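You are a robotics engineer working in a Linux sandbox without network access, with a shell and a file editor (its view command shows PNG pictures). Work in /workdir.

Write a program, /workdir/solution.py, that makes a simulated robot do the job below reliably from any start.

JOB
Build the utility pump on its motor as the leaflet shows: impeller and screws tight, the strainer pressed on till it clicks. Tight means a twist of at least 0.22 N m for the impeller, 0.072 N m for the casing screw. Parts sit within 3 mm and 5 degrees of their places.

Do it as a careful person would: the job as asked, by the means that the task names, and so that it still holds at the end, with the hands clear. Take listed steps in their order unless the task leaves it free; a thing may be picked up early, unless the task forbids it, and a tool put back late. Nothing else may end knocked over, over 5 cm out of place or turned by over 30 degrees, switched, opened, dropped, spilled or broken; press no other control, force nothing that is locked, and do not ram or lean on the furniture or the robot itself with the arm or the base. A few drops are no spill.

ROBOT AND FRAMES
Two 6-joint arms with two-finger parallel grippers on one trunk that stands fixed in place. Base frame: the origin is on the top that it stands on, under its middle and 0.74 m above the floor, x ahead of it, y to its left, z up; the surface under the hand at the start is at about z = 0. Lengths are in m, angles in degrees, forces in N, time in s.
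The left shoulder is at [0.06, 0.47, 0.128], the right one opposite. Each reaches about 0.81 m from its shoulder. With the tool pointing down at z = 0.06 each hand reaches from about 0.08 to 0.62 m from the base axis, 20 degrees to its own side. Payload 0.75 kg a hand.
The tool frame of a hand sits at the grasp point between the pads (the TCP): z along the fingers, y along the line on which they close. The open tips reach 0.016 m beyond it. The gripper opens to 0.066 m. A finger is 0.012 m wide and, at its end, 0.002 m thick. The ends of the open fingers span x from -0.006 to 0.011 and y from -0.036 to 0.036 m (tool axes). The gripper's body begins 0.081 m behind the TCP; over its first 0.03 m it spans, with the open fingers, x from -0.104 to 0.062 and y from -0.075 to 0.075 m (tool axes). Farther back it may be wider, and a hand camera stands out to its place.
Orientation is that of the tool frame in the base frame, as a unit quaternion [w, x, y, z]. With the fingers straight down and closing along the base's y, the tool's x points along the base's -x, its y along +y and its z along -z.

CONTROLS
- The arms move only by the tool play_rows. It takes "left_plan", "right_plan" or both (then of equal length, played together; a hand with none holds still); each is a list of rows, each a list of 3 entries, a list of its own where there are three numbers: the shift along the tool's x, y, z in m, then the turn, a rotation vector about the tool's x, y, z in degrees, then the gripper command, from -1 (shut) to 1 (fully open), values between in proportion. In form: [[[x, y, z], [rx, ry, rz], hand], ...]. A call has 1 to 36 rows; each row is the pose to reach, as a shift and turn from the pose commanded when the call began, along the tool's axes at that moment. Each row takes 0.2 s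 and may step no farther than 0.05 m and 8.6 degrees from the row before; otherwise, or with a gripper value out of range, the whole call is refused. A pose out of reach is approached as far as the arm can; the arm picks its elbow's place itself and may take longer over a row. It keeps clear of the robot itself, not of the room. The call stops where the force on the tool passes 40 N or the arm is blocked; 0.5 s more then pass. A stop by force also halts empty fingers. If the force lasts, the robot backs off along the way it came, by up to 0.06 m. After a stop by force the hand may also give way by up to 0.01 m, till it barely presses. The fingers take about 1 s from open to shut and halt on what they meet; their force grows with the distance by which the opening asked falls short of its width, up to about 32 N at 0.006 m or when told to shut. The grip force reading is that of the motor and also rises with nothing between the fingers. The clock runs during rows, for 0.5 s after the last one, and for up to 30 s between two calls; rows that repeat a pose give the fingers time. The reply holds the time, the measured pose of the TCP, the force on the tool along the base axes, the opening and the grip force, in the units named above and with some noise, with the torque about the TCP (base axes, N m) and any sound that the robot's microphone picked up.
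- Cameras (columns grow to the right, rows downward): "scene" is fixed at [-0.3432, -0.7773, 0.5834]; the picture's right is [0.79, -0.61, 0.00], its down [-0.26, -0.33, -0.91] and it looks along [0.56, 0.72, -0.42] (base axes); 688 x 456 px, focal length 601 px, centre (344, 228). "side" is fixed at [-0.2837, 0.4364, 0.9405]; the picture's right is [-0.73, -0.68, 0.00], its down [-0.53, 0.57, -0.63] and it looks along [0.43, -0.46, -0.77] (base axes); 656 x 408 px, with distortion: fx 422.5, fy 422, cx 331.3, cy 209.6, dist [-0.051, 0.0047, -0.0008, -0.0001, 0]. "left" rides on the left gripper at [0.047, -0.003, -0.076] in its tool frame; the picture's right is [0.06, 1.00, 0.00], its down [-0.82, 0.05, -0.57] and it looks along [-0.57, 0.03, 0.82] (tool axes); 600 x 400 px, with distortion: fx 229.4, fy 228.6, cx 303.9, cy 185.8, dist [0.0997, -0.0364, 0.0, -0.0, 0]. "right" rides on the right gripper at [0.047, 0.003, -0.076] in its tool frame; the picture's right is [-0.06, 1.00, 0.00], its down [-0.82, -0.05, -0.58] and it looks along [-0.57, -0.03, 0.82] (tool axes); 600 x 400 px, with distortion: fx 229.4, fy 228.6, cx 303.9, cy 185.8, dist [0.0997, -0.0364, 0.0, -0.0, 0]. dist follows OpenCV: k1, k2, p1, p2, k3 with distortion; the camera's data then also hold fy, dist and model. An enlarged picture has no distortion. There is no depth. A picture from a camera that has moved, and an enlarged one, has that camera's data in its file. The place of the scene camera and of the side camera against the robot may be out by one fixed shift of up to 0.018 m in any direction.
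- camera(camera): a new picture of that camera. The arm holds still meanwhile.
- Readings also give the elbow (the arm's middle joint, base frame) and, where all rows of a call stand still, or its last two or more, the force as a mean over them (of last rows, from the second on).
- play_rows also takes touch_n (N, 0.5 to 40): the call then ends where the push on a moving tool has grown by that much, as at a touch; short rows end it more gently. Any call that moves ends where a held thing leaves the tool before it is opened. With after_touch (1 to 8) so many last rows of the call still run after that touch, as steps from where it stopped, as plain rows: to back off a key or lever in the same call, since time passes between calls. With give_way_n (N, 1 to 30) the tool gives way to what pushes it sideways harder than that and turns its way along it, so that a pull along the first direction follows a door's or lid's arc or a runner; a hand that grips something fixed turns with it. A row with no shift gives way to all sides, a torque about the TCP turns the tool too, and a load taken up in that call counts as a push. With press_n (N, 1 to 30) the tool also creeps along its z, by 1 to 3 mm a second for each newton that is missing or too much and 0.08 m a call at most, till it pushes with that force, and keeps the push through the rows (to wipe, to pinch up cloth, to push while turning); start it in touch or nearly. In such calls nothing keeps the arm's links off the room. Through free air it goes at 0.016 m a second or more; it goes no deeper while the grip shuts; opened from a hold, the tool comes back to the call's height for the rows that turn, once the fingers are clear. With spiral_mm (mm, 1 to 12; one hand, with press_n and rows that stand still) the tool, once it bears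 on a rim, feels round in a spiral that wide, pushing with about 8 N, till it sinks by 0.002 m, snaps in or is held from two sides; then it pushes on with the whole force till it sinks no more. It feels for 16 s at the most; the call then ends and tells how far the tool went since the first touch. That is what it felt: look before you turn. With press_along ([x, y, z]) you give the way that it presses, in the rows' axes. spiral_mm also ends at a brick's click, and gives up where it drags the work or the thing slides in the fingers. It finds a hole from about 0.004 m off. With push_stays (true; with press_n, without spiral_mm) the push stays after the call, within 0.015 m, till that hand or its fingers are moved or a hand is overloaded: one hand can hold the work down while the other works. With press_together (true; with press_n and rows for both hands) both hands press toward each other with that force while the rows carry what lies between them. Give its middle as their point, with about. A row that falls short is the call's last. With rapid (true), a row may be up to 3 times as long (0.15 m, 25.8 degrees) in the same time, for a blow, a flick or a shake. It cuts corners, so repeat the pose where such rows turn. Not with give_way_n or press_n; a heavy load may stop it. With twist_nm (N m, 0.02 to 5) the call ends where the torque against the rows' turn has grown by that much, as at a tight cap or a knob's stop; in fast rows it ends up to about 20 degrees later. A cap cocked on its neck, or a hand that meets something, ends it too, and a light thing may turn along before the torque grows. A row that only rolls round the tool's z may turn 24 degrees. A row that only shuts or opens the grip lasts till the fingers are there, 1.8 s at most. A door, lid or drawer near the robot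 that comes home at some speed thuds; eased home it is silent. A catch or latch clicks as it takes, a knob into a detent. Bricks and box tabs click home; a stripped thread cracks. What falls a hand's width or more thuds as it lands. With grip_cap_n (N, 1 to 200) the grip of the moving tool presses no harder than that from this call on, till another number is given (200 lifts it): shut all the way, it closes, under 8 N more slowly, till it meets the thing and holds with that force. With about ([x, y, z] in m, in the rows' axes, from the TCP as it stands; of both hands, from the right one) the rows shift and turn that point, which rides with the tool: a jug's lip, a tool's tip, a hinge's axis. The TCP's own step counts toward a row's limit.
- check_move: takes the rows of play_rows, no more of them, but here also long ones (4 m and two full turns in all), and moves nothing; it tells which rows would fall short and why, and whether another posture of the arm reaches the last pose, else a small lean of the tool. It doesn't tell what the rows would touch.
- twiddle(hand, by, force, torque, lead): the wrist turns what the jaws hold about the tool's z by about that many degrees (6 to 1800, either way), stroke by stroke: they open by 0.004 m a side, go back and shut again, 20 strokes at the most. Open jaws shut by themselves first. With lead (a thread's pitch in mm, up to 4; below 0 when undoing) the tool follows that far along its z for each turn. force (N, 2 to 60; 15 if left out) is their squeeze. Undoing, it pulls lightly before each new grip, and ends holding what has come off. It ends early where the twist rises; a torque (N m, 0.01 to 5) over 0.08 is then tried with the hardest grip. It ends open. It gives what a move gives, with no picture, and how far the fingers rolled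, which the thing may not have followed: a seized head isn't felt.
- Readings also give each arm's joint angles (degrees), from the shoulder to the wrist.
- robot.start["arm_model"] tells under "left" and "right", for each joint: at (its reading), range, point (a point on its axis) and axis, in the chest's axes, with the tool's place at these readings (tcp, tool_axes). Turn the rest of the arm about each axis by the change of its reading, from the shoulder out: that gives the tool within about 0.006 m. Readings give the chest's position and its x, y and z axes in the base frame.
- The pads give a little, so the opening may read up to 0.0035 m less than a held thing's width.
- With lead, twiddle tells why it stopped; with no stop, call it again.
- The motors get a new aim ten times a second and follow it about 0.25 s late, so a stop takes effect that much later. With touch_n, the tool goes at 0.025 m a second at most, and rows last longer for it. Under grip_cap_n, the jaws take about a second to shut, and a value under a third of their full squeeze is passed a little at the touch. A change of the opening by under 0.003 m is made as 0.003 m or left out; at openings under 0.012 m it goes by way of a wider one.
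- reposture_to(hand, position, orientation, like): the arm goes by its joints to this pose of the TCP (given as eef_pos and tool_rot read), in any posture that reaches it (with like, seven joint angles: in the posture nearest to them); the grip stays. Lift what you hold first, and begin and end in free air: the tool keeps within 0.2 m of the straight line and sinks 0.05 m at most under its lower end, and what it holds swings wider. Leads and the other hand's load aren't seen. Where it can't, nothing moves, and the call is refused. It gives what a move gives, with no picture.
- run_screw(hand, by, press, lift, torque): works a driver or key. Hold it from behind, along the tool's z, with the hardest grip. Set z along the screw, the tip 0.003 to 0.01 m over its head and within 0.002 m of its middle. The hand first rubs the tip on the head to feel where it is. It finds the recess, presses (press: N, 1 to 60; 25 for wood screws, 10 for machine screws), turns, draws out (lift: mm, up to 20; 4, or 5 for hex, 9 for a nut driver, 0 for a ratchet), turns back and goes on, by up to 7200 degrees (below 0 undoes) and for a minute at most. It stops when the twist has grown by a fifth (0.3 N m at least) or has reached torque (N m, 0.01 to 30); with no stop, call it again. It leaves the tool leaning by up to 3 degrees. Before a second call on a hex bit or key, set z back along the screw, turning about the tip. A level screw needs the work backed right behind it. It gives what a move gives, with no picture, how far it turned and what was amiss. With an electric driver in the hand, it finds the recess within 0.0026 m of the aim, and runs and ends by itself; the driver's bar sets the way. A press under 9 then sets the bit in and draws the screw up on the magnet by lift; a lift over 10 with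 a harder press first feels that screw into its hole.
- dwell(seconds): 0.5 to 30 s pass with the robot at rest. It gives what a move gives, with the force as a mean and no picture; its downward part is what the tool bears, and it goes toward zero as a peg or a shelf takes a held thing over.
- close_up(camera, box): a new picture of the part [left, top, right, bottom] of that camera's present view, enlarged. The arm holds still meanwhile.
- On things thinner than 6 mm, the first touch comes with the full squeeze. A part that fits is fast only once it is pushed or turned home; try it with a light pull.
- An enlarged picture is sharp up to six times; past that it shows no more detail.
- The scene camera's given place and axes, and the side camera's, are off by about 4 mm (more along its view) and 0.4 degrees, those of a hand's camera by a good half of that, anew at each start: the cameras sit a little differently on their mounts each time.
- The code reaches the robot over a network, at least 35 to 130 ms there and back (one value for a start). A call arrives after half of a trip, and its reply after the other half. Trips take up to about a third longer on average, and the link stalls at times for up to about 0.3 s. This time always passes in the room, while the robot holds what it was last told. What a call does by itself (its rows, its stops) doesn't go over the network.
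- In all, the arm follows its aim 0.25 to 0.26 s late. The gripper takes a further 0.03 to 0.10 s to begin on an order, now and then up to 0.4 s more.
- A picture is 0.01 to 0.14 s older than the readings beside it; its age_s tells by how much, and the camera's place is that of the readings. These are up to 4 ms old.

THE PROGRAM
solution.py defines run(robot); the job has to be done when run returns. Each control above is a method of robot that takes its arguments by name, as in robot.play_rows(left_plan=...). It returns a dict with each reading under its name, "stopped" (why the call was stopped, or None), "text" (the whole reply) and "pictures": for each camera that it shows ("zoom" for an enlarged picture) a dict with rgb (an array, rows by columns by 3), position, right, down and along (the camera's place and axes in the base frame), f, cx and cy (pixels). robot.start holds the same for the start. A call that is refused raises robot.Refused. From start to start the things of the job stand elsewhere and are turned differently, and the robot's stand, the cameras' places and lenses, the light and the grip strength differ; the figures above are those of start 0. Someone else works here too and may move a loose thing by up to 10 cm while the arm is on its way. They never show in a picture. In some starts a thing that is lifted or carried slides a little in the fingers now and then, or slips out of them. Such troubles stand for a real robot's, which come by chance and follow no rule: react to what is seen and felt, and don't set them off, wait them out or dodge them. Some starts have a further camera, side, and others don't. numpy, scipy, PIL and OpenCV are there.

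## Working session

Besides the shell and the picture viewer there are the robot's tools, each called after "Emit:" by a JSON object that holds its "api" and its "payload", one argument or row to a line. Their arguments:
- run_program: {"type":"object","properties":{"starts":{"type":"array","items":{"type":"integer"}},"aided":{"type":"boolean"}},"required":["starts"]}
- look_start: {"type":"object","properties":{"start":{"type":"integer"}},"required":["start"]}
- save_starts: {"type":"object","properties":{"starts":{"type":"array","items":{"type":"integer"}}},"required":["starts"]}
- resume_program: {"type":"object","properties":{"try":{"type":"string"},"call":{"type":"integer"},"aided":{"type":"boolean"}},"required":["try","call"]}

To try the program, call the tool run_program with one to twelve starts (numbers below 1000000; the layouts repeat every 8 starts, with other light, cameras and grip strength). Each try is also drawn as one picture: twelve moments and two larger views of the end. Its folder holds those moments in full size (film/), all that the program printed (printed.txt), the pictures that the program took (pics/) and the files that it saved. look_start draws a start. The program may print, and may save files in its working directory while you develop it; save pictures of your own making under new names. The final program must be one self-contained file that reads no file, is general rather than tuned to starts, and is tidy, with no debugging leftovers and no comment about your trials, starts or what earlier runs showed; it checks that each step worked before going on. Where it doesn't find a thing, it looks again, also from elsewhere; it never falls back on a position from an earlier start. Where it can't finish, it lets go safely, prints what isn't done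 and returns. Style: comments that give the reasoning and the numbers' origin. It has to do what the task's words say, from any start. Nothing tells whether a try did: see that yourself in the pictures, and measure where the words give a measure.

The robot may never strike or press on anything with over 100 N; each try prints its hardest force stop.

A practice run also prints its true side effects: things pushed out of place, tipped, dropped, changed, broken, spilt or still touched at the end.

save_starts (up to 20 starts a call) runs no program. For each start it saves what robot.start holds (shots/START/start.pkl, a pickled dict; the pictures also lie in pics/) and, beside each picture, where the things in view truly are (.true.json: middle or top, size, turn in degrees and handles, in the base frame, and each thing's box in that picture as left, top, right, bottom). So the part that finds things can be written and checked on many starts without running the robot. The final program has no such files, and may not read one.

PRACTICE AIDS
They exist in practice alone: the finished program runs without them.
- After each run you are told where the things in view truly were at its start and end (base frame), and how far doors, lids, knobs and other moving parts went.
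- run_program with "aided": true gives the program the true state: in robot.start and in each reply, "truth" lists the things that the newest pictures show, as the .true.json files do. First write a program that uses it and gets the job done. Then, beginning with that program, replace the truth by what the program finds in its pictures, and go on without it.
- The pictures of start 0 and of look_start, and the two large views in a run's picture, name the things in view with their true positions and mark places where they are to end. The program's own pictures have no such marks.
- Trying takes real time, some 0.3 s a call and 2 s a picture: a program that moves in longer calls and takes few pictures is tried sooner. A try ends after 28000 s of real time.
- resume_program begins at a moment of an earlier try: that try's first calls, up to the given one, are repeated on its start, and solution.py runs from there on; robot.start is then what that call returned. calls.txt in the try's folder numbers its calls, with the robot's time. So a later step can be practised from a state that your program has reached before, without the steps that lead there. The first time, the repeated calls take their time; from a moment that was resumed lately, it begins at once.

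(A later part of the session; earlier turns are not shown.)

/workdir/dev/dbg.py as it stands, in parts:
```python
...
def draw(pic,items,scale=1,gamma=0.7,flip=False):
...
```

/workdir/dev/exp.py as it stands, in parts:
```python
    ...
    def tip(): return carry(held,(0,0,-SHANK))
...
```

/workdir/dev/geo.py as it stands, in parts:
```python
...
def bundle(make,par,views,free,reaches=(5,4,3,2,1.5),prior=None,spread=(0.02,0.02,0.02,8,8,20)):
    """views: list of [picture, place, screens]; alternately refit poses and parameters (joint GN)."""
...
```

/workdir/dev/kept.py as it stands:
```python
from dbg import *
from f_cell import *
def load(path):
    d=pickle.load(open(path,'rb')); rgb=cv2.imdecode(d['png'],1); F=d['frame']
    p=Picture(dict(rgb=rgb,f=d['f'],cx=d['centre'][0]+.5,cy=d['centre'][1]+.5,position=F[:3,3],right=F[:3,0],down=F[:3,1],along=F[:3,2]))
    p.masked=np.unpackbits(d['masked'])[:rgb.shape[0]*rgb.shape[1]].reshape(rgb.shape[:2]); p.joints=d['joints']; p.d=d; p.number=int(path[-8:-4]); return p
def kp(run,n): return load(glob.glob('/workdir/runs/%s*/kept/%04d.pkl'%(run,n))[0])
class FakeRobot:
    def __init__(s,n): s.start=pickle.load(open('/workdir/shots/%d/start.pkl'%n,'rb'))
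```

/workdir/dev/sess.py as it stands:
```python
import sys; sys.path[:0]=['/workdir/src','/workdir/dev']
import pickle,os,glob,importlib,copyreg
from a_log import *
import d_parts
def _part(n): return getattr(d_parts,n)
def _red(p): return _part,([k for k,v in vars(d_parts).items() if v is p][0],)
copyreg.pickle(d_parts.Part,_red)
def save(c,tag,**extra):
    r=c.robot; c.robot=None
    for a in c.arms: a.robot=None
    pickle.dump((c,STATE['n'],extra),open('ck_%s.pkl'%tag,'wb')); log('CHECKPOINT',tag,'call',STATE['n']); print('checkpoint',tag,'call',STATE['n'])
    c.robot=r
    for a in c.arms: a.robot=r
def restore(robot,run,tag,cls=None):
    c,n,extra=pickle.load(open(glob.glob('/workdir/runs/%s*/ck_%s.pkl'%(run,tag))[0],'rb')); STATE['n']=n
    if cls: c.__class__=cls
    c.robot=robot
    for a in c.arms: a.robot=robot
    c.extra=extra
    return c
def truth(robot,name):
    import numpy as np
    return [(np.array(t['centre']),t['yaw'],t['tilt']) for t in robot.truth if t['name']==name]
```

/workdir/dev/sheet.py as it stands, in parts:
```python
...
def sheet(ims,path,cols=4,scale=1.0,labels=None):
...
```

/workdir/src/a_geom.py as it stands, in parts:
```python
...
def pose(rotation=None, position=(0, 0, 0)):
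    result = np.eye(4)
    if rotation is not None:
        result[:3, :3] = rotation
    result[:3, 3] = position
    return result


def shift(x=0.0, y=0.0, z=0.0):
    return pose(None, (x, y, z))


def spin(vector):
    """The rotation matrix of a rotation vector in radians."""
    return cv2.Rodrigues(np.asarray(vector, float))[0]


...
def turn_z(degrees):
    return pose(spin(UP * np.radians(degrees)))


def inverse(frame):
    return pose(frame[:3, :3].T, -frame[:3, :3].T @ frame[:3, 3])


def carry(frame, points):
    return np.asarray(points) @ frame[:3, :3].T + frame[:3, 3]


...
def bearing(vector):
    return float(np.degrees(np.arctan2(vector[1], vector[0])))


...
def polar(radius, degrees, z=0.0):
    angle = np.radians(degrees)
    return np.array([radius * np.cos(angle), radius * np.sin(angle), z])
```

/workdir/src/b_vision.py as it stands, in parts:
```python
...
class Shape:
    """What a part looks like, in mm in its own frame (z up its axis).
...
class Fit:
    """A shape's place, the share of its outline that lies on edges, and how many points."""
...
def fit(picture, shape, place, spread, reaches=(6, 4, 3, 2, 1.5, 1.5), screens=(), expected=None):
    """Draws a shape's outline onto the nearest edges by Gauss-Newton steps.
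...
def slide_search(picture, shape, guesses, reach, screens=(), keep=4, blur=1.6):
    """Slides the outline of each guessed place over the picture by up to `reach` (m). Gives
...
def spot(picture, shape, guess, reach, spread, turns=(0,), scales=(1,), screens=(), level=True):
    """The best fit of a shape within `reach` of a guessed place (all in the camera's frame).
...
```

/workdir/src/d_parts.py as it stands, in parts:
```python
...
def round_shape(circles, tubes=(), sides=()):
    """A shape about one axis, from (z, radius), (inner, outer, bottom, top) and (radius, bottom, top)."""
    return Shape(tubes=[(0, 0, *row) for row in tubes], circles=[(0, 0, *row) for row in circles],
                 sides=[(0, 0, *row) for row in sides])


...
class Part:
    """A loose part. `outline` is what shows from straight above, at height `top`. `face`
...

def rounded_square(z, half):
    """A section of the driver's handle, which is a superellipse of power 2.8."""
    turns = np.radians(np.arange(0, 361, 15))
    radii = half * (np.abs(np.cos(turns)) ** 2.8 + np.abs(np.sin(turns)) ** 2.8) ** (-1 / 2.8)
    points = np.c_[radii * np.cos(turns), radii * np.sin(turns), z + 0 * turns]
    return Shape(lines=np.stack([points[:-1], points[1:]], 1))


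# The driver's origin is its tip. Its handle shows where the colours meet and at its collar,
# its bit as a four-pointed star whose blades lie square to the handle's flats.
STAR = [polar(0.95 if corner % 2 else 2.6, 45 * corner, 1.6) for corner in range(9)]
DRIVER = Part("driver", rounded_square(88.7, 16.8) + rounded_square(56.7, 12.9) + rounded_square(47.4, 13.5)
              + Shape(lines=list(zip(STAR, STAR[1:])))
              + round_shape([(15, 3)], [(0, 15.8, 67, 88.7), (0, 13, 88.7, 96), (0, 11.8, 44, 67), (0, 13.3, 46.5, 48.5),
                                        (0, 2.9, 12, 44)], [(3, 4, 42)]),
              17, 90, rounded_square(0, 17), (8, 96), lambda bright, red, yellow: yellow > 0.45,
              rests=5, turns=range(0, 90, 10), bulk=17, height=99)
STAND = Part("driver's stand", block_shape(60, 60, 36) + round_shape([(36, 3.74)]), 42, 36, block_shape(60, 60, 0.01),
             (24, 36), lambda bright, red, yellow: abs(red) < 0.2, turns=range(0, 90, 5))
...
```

View /workdir/v/a.png

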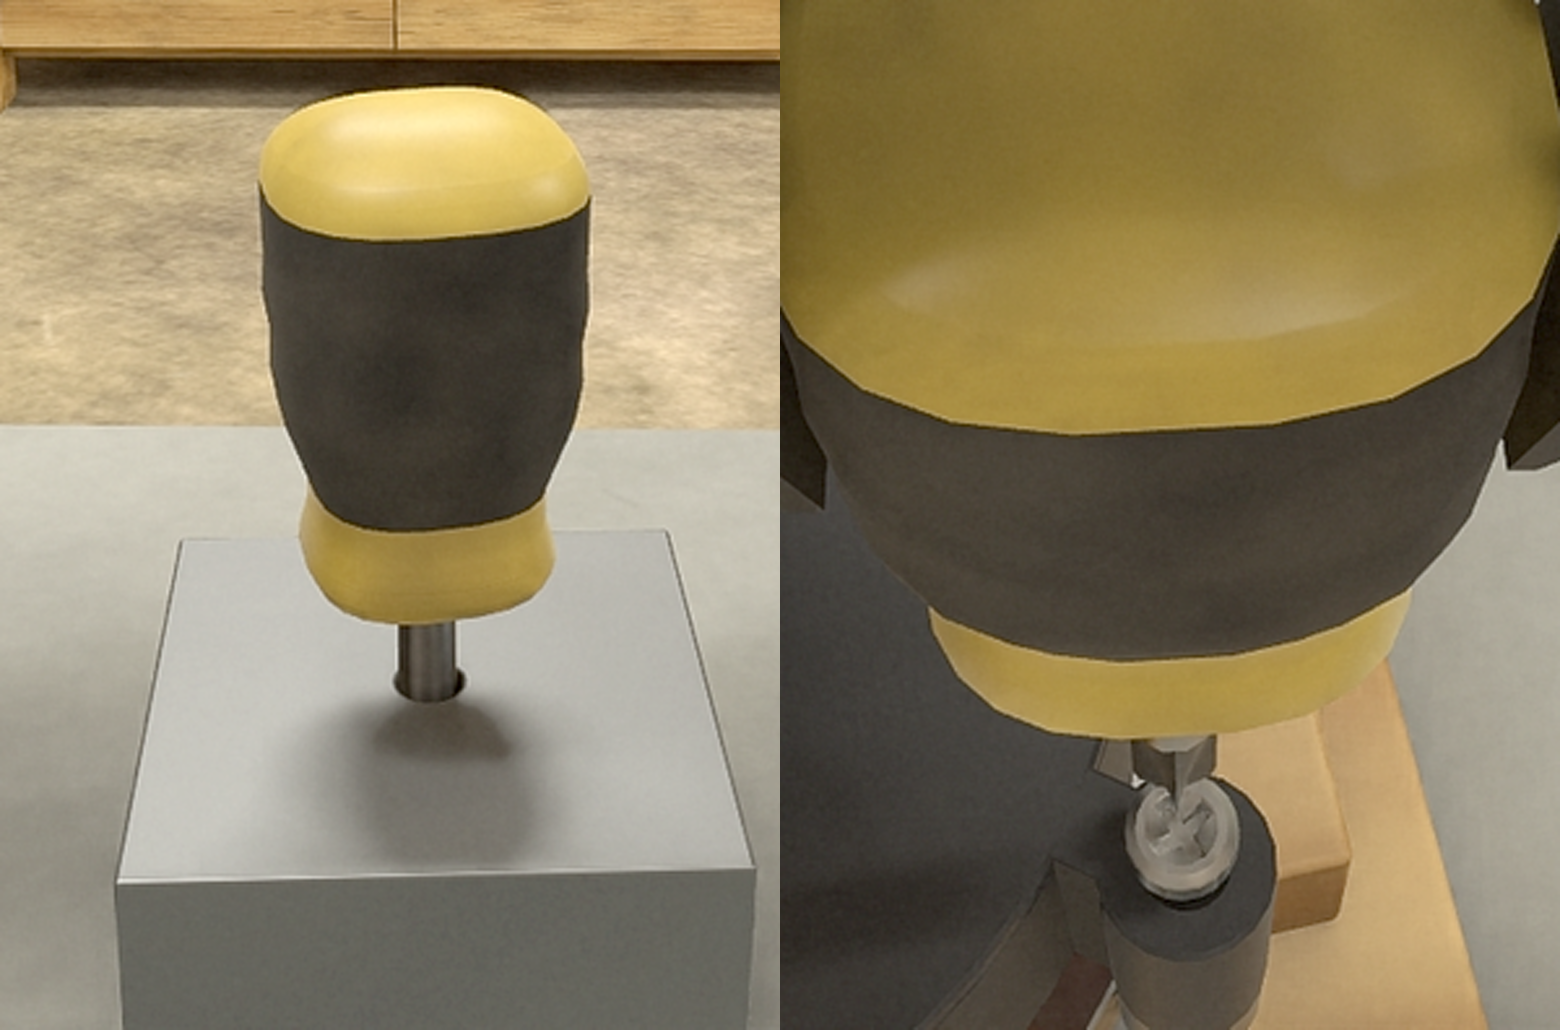

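```bash
cd /workdir; cat > dev/t25.py <<'EOF'
import sys; sys.path[:0]=['/workdir/src','/workdir/dev']
from kept import *
from exp import *
from geo import bundle
def sq(z,half,p):
    t=np.radians(np.arange(7.5,370,15)); pts=np.c_[half*np.sign(np.cos(t))*np.abs(np.cos(t))**(2/p),half*np.sign(np.sin(t))*np.abs(np.sin(t))**(2/p),z+0*t]
    return Shape(lines=np.stack([pts[:-1],pts[1:]],1))
def make(p):
    star=[polar(p['si'] if k%2 else p['so'],45*k,p['sz']) for k in range(9)]
    return sq(p['z1'],p['r1'],p['p'])+sq(p['z2'],p['r2'],p['p'])+sq(p['z3'],p['r3'],p['p'])+Shape(lines=list(zip(star,star[1:])))+round_shape([(p['zt'],3)],
      [(0,16.6,70,88),(0,15,89,93),(0,12,93,97),(0,14.3,63,70),(0,12.2,49,63),(0,13.4,46,47),(0,2.9,12,44)],[(3,4,42)])
par=dict(z1=88.7,r1=16.8,z2=56.7,r2=12.9,z3=47.4,r3=13.5,p=2.8,si=.95,so=2.6,sz=1.6,zt=15)
views=[]
for run,n,h,t in (('040',462,(1.13,-.4,81.94),-.93),('040',467,(1.14,-.4,81.8),-.88),('041',484,(3.77,-.3,81.13),-2.85),('037',458,(.66,-.45,83),-.85),('037',465,(1.54,-.36,83.04),-1.52),('034',453,(-.95,0,54.44),.49),('040',454,(-1.34,-1.09,82.9),1.16)):
    p=kp(run,n); p.masked[:]=0; M=p.d['mount']; held=pose(spin([0,-np.radians(t),0])@np.diag([1.,-1,-1]),np.array(h)*MM)@turn_z(90)
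    views.append([p,fit(p,DRIVER.shape,inverse(M)@held,(0.003,0.002,0.004,3,2,4),(7,5,3,2,1.5,1.5)).place])
for n in (440,443,446,449,452,455,458,461,464,467):
    p=kp('033',n); views.append([p,spot(p,DRIVER.shape,inverse(p.frame)@shift(0.0476,-0.2854,0.005)@turn_z(13),0.01,(0.003,0.003,0.002,2,2,4),(0,),(0.98,1,1.02)).place])
par=bundle(make,par,views,['r1','z2','r2','z3','r3','p','si','so','sz','zt'],reaches=(4,3,3,2,2,1.5,1.5))
ims=[]
for p,pl in views:
    f=fit(p,make(par),pl,(0.003,0.002,0.004,3,2,4),(1.5,)); W=p.frame@pl; H=p.d['mount']@pl
    print(p.number,'%.2f'%f.score,f.count,*((H[:3,3]*1000,np.degrees(H[:2,2])) if len(ims)<7 else (W[:3,3]*1000,np.degrees(W[:2,2])))); ims.append(draw(p,[(make(par),pl)],flip=True))
sheet(ims[:3]+ims[5:8]+ims[-4:-1],'/workdir/v/a.png',3,0.9)
EOF
python3 dev/t25.py
```

```text
r1=16.34(0.12) z2=58.44(0.20) r2=12.88(0.09) z3=49.61(0.24) r3=13.52(0.09) p=2.80(0.01) si=1.03(0.08) so=2.72(0.23) sz=3.61(0.55) zt=17.58(0.52)
462 0.73 212 [ 2.38 -0.35 79.73] [-0.81  0.18]
467 0.67 207 [ 2.37 -0.3  79.73] [-0.8   0.15]
484 0.68 224 [ 5.09 -0.24 79.04] [-2.79  0.11]
458 0.71 205 [ 1.91 -0.37 80.84] [-0.74  0.19]
465 0.69 216 [ 2.82 -0.3  80.8 ] [-1.41  0.14]
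453 0.69 189 [ 0.43  0.06 53.18] [ 0.48 -0.13]
454 0.64 184 [-0.27 -1.05 80.66] [1.37 0.72]
440 0.52 161 [  48.16 -286.57    7.81] [-2.47 -0.54]
443 0.43 216 [  47.84 -284.97   -1.79] [0.91 1.29]
446 0.54 128 [  46.7  -286.58    6.85] [-1.93 -0.33]
449 0.42 222 [  45.8  -285.97    1.63] [ 0.58 -1.47]
452 0.47 142 [  41.24 -289.52    6.25] [2.4  2.11]
455 0.38 228 [  47.72 -286.12    1.21] [-4.02  1.21]
458 0.58 120 [  37.7 -287.5    2.5] [3.71 0.21]
461 0.38 226 [  48.11 -286.36   -0.77] [-5.25 -1.87]
464 0.31 268 [  56.73 -283.94    9.23] [-0.46 -0.53]
467 0.47 221 [  47.34 -285.2     1.72] [-2.38 -2.23]
```

View /workdir/v/a.png

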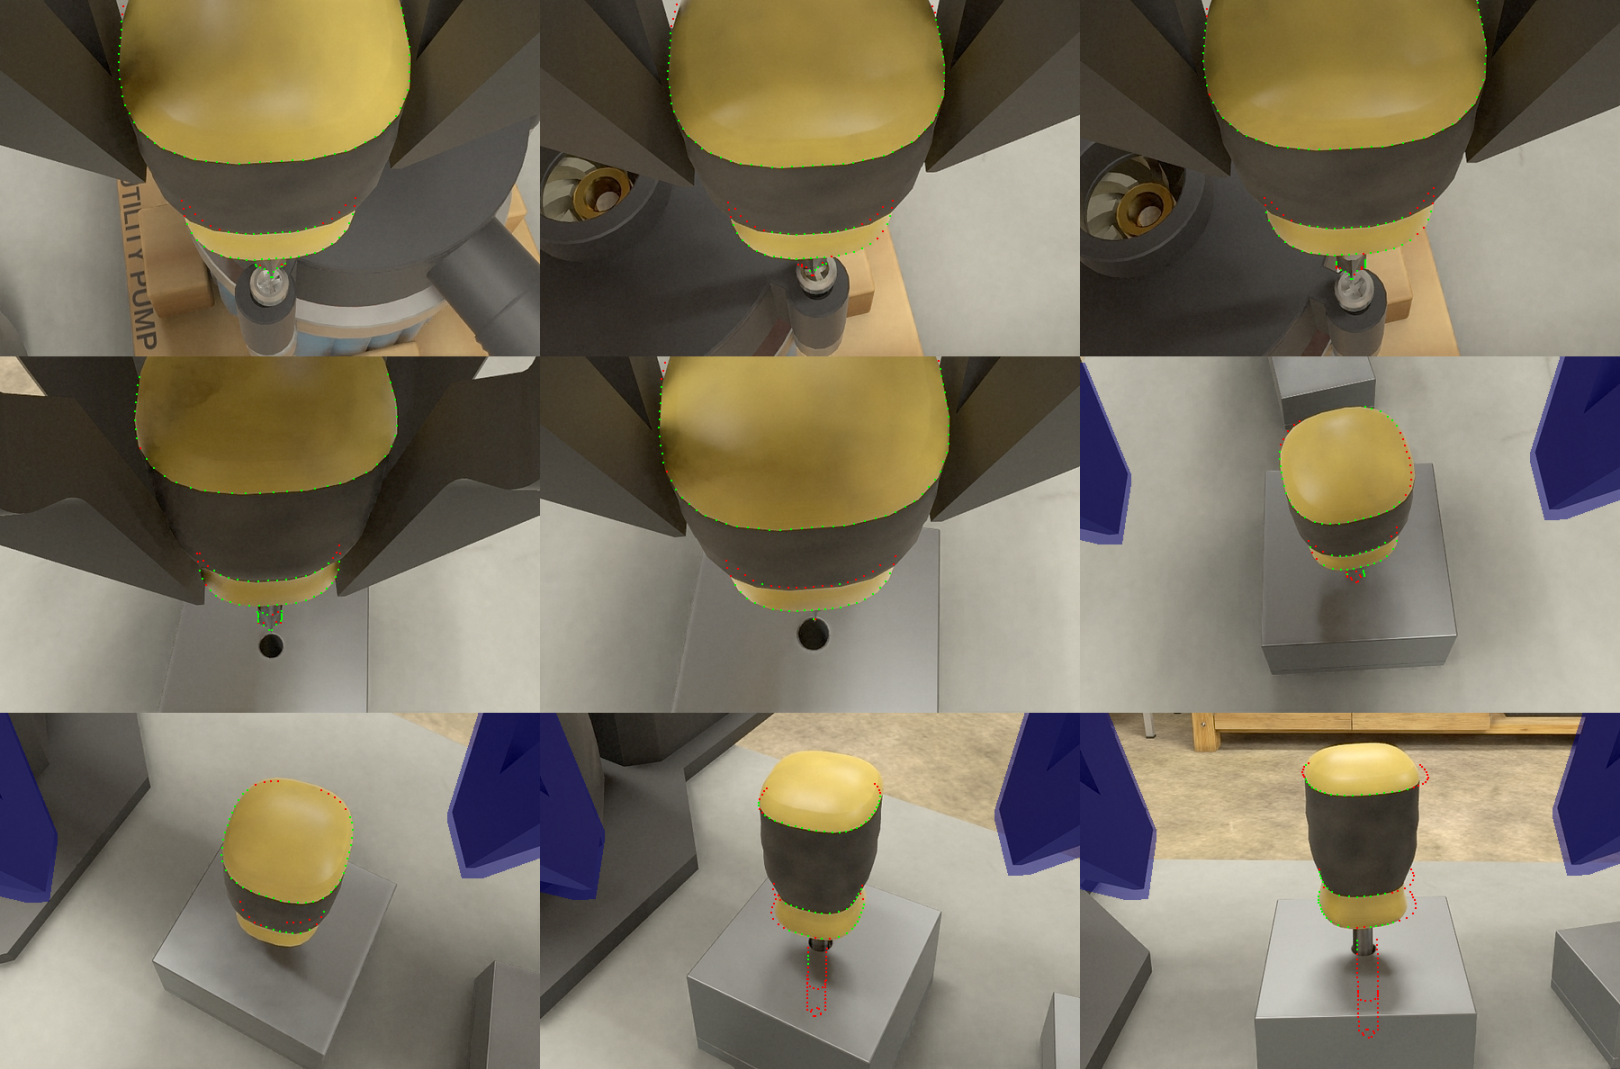

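```bash
cd /workdir; python3 - <<'EOF'
s=open('src/d_parts.py').read()
old=s[s.index("def rounded_square("):s.index('STAND = Part(')]
new='''def rounded_square(z, half):
    """A section of the driver's handle, which is a superellipse of power 2.8."""
    turns = np.radians(np.arange(7.5, 370, 15))
    circle = np.c_[np.cos(turns), np.sin(turns)]
    points = np.c_[half * np.sign(circle) * np.abs(circle) ** (2 / 2.8), z + 0 * turns]
    return Shape(lines=np.stack([points[:-1], points[1:]], 1))


# The driver's origin is its tip. Its handle shows where the colours meet and at its collar,
# its bit as a four-pointed star whose blades lie square to the handle's flats.
STAR = [polar(1.0 if corner % 2 else 2.65, 45 * corner, 1.6) for corner in range(9)]
DRIVER = Part("driver", rounded_square(89.25, 16.83) + rounded_square(58.1, 13.27) + rounded_square(49, 13.93)
              + Shape(lines=list(zip(STAR, STAR[1:])))
              + round_shape([(16, 3)], [(0, 17, 70, 88.5), (0, 15.5, 89.5, 93), (0, 12, 93, 97), (0, 14.6, 64, 70),
                                        (0, 12.6, 50, 64), (0, 13.9, 47.5, 48.5), (0, 2.9, 12, 46)], [(3, 4, 44)]),
              17, 90, rounded_square(0, 17), (8, 96), lambda bright, red, yellow: yellow > 0.45,
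              rests=5, turns=range(0, 90, 10), bulk=17, height=99)
'''
open('src/d_parts.py','w').write(s.replace(old,new))
EOF
cat > dev/t26.py <<'EOF'
import sys; sys.path[:0]=['/workdir/src','/workdir/dev']
from kept import *
from exp import *
ims=[]
for run,n in [('033',k) for k in (440,443,446,449,452,455,458,461,464,467)]+[('042',440),('042',445),('037',479),('037',484)]:
    p=kp(run,n); sc=[(STAND.shape,inverse(p.frame)@shift(0.0476,-0.285,0))]
    f=spot(p,DRIVER.shape,inverse(p.frame)@shift(0.0476,-0.2854,0.005),0.01,(0.003,0.003,0.0003,2,2,4),range(0,90,10),(1,),sc); W=p.frame@f.place
    print(n,'%.2f'%f.score,f.count,W[:3,3]*1000,carry(W,(0,0,.08))*1000,np.degrees(W[:2,2]),'%.1f'%bearing(W[:3,0])); ims.append(draw(p,[(DRIVER.shape,f.place,sc)],flip=True))
def in_hand(p,held):
    M=p.d['mount']; gs=[inverse(M)@shift(z=z)@pose(spin([0,np.radians(t),0]))@held for t in np.arange(-6,6.1,1.5) for z in (-0.006,-0.003,0,0.003)]
    s=Fit(gs[0],0,0)
    for _,pl,ray in slide_search(p,DRIVER.shape,gs,0.004,(),6,2.0):
        f=fit(p,DRIVER.shape,pose(pl[:3,:3],ray*pl[2,3]),(0.003,0.002,0.004,3,2,4),(10,7,5,3,2,1.5,1.5))
        if f.score*f.count>s.score*s.count: s=f
    return s,M@s.place
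for run,n in [('042',k) for k in (451,454,461,465)]+[('040',k) for k in (451,454,462,467,489)]+[('041',480),('041',484),('037',495),('037',538)]:
    p=kp(run,n); p.masked[:]=0; s,h=in_hand(p,pose(np.diag([1.,-1,-1]),(0,0,0.08)))
    print(run,n,'%.2f'%s.score,s.count,h[:3,3]*1000,np.degrees(h[:2,2])); ims.append(draw(p,[(DRIVER.shape,s.place)],flip=True))
sheet(ims[:24],'/workdir/v/a.png',6,0.45)
EOF
python3 dev/t26.py
```

```text
440 0.63 138 [  47.16 -284.85    5.16] [  44.76 -285.81   85.12] [-1.72 -0.69] 13.2
443 0.55 149 [  46.56 -285.47    5.06] [  44.2  -285.98   85.02] [-1.69 -0.36] 13.1
446 0.53 129 [  47.94 -287.2     5.11] [  44.99 -287.57   85.06] [-2.11 -0.26] 14.7
449 0.57 154 [  46.06 -286.5     5.08] [  43.88 -286.89   85.05] [-1.56 -0.28] 13.2
452 0.59 131 [  46.57 -284.79    5.06] [  44.82 -285.5    85.04] [-1.25 -0.5 ] 14.5
455 0.52 158 [  47.29 -285.67    5.06] [  45.36 -286.1    85.04] [-1.38 -0.31] 13.1
458 0.50 135 [  46.59 -286.87    5.03] [  45.05 -287.33   85.01] [-1.1  -0.33] 12.5
461 0.48 155 [  48.16 -286.45    5.06] [  45.83 -286.57   85.02] [-1.67 -0.08] 11.8
464 0.45 189 [  50.58 -284.3     5.15] [  48.1  -285.06   85.1 ] [-1.78 -0.54] 17.4
467 0.60 151 [  47.13 -285.97    5.05] [  45.23 -286.28   85.03] [-1.36 -0.22] 13.4
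440 0.65 157 [  47.81 -285.86    5.13] [  45.18 -286.55   85.09] [-1.88 -0.49] 14.1
445 0.44 125 [  47.71 -285.85    5.19] [  44.19 -285.64   85.11] [-2.52  0.15] 12.4
479 0.68 158 [  46.02 -285.89    5.4 ] [  49.14 -288.98   85.28] [ 2.23 -2.21] 17.1
484 0.53 145 [  47.36 -292.67    4.89] [  49.31 -288.93   84.78] [1.39 2.68] 18.6
042 451 0.41 218 [ 0.16  0.91 81.37] [-0.4  -1.01]
042 454 0.40 204 [ 0.57 -0.9  76.65] [0.73 0.65]
042 461 0.34 231 [ 0.21  0.03 79.98] [ 0.01 -0.62]
042 465 0.38 225 [ 0.54  0.21 75.39] [ 1.05 -1.32]
040 451 0.64 206 [-0.51 -0.86 83.44] [0.5  0.55]
040 454 0.63 198 [-1.7  -1.12 83.36] [1.38 0.74]
040 462 0.71 222 [ 0.96 -0.39 82.42] [-0.81  0.18]
040 467 0.65 215 [ 0.96 -0.37 82.41] [-0.8   0.17]
040 489 0.64 204 [-0.49  0.11 82.36] [ 0.5  -0.26]
041 480 0.66 244 [ 3.66 -0.3  81.73] [-2.78  0.11]
041 484 0.68 235 [ 3.7  -0.3  81.71] [-2.82  0.12]
037 495 0.65 186 [-5.05  0.73 74.14] [ 3.45 -0.66]
037 538 0.70 228 [-1.09 -0.24 74.74] [-0.04  0.08]
```

View /workdir/v/a.png

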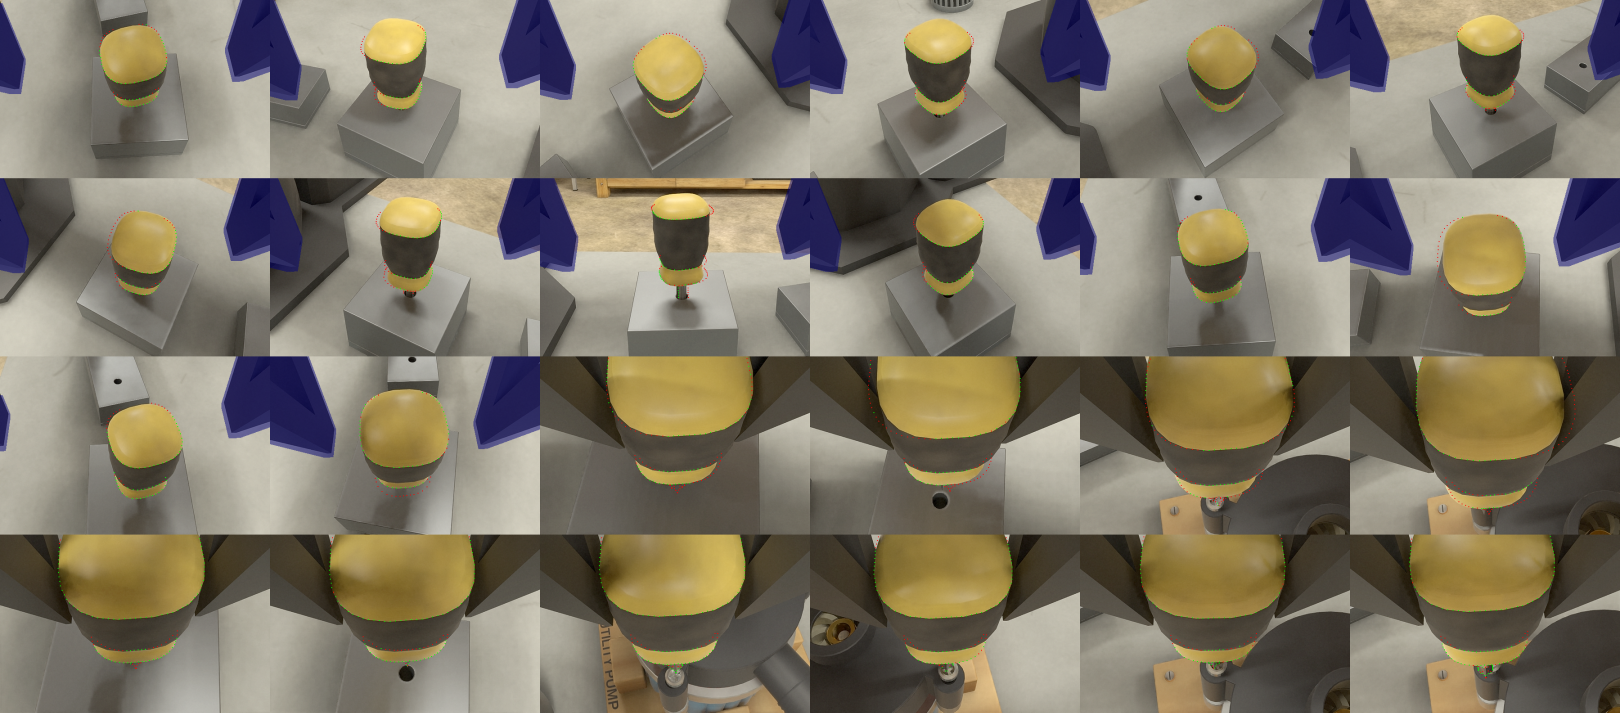

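```bash
cd /workdir; cat > dev/t25.py <<'EOF'
import sys; sys.path[:0]=['/workdir/src','/workdir/dev']
from kept import *
from exp import *
from geo import bundle
def sq(z,half,k,p):
    t=np.radians(np.arange(7.5,370,15)); pts=np.c_[half*k*np.sign(np.cos(t))*np.abs(np.cos(t))**(2/p),half*np.sign(np.sin(t))*np.abs(np.sin(t))**(2/p),z+0*t]
    return Shape(lines=np.stack([pts[:-1],pts[1:]],1))
def make(p):
    star=[polar(p['si'] if k%2 else p['so'],45*k,p['sz']) for k in range(9)]; k=p['k']/10
    return sq(p['z1'],p['r1'],k,p['p'])+sq(p['z2'],p['r2'],k,p['p'])+sq(p['z3'],p['r3'],k,p['p'])+Shape(lines=list(zip(star,star[1:])))+round_shape([(p['zt'],3)],
      [(0,15.3,70,88),(0,14.5,89.5,93),(0,11,93,97),(0,13.2,64,70),(0,11.4,50,64),(0,12.5,46.5,47.5),(0,2.9,12,44)],[(3,4,42)])
par=dict(z1=89.25,r1=16.83,z2=58.1,r2=13.27,z3=49,r3=13.93,p=2.8,si=1,so=2.65,sz=1.6,zt=16,k=9.0)
def in_hand(p,held,sh):
    M=p.d['mount']; gs=[inverse(M)@shift(z=z)@pose(spin([0,np.radians(t),0]))@held for t in np.arange(-6,6.1,1.5) for z in (-0.006,-0.003,0,0.003)]
    s=Fit(gs[0],0,0)
    for _,pl,ray in slide_search(p,sh,gs,0.004,(),6,2.0):
        f=fit(p,sh,pose(pl[:3,:3],ray*pl[2,3]),(0.003,0.002,0.004,3,2,4),(10,7,5,3,2,1.5,1.5))
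        if f.score*f.count>s.score*s.count: s=f
    return s
for rep in range(2):
  views=[]; sh=make(par)
  for run,n,z,turn in (('040',462,82,0),('040',467,82,0),('041',484,82,0),('037',458,83,0),('037',465,83,0),('034',453,54.4,0),('040',454,83,0),('042',454,78,90),('042',461,78,90),('042',465,78,90)):
    p=kp(run,n); p.masked[:]=0; views.append([p,in_hand(p,pose(np.diag([1.,-1,-1]),(0,0,z*MM))@turn_z(turn),sh).place,()])
  for n in (440,443,446,449,452,455,458,461,464,467):
    p=kp('033',n); sc=[(STAND.shape,inverse(p.frame)@shift(0.0476,-0.285,0))]
    views.append([p,spot(p,sh,inverse(p.frame)@shift(0.0476,-0.2854,0.005)@turn_z(103),0.01,(0.003,0.003,0.0005,2,2,4),(0,),(1,),sc).place,sc])
  par=bundle(make,par,views,['k','z2','r2','z3','r3','p','sz','zt'],reaches=(4,3,3,2,2,1.5,1.5),spread=(0.003,0.003,0.003,3,3,5))
ims=[]
for p,pl,sc in views:
    f=fit(p,make(par),pl,(0.003,0.002,0.004,3,2,4),(1.5,),sc); W=p.frame@pl; H=p.d['mount']@pl
    print(p.number,'%.2f'%f.score,f.count,*((H[:3,3]*1000,np.degrees(H[:2,2])) if len(ims)<10 else (W[:3,3]*1000,np.degrees(W[:2,2]),bearing(W[:3,0])))); ims.append(draw(p,[(make(par),pl,sc)],flip=True))
sheet(ims[:1]+ims[5:10]+ims[-4:-1],'/workdir/v/a.png',3,0.9)
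EOF
python3 dev/t25.py
```

```text
k=9.38(0.01) z2=57.10(0.11) r2=13.12(0.03) z3=48.12(0.14) r3=14.01(0.02) p=2.71(0.01) sz=0.90(0.43) zt=15.51(0.36)
k=9.39(0.01) z2=57.10(0.11) r2=13.15(0.03) z3=48.07(0.14) r3=14.02(0.02) p=2.71(0.01) sz=0.65(0.43) zt=15.32(0.36)
462 0.70 246 [ 0.74 -0.39 82.49] [-0.07  0.18]
467 0.65 238 [ 0.72 -0.37 82.48] [-0.06  0.17]
484 0.66 260 [ 3.39 -0.32 81.77] [-2.03  0.13]
458 0.68 246 [ 0.25 -0.43 83.63] [-0.01  0.2 ]
465 0.66 254 [ 1.14 -0.35 83.6 ] [-0.67  0.15]
453 0.64 229 [-1.34 -0.03 55.08] [ 1.27 -0.11]
454 0.65 222 [-1.83 -1.13 83.44] [2.06 0.74]
454 0.57 227 [-0.32  2.39 75.89] [ 1.42 -2.02]
461 0.53 243 [-0.33  2.34 75.87] [ 1.42 -1.98]
465 0.56 253 [-0.32  2.36 75.82] [ 1.43 -1.99]
440 0.70 147 [  47.39 -284.75    6.04] [-1.72 -1.57] 103.7673126737146
443 0.71 151 [  47.57 -285.77    7.32] [-3.14 -1.39] 104.08576989689637
446 0.69 153 [  48.19 -286.79    6.69] [-2.75  0.17] 103.22408369632917
449 0.70 161 [  47.04 -286.19    7.2 ] [-3.39  0.64] 103.41780155782206
452 0.68 154 [  46.31 -285.08    6.6 ] [-0.65 -1.13] 103.64755807467563
455 0.66 162 [  46.16 -285.64    6.61] [ 0.24 -1.36] 103.43685663152611
458 0.78 154 [  46.12 -286.59    6.57] [-0.61  0.19] 103.9013770591949
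461 0.60 163 [  47.04 -286.4     7.3 ] [0.08 1.08] 104.74439202303628
464 0.57 182 [  46.63 -285.97    5.71] [ 0.78 -0.06] 100.73168257594754
467 0.73 158 [  46.48 -286.24    6.74] [-0.69  1.27] 103.78897896245476
```

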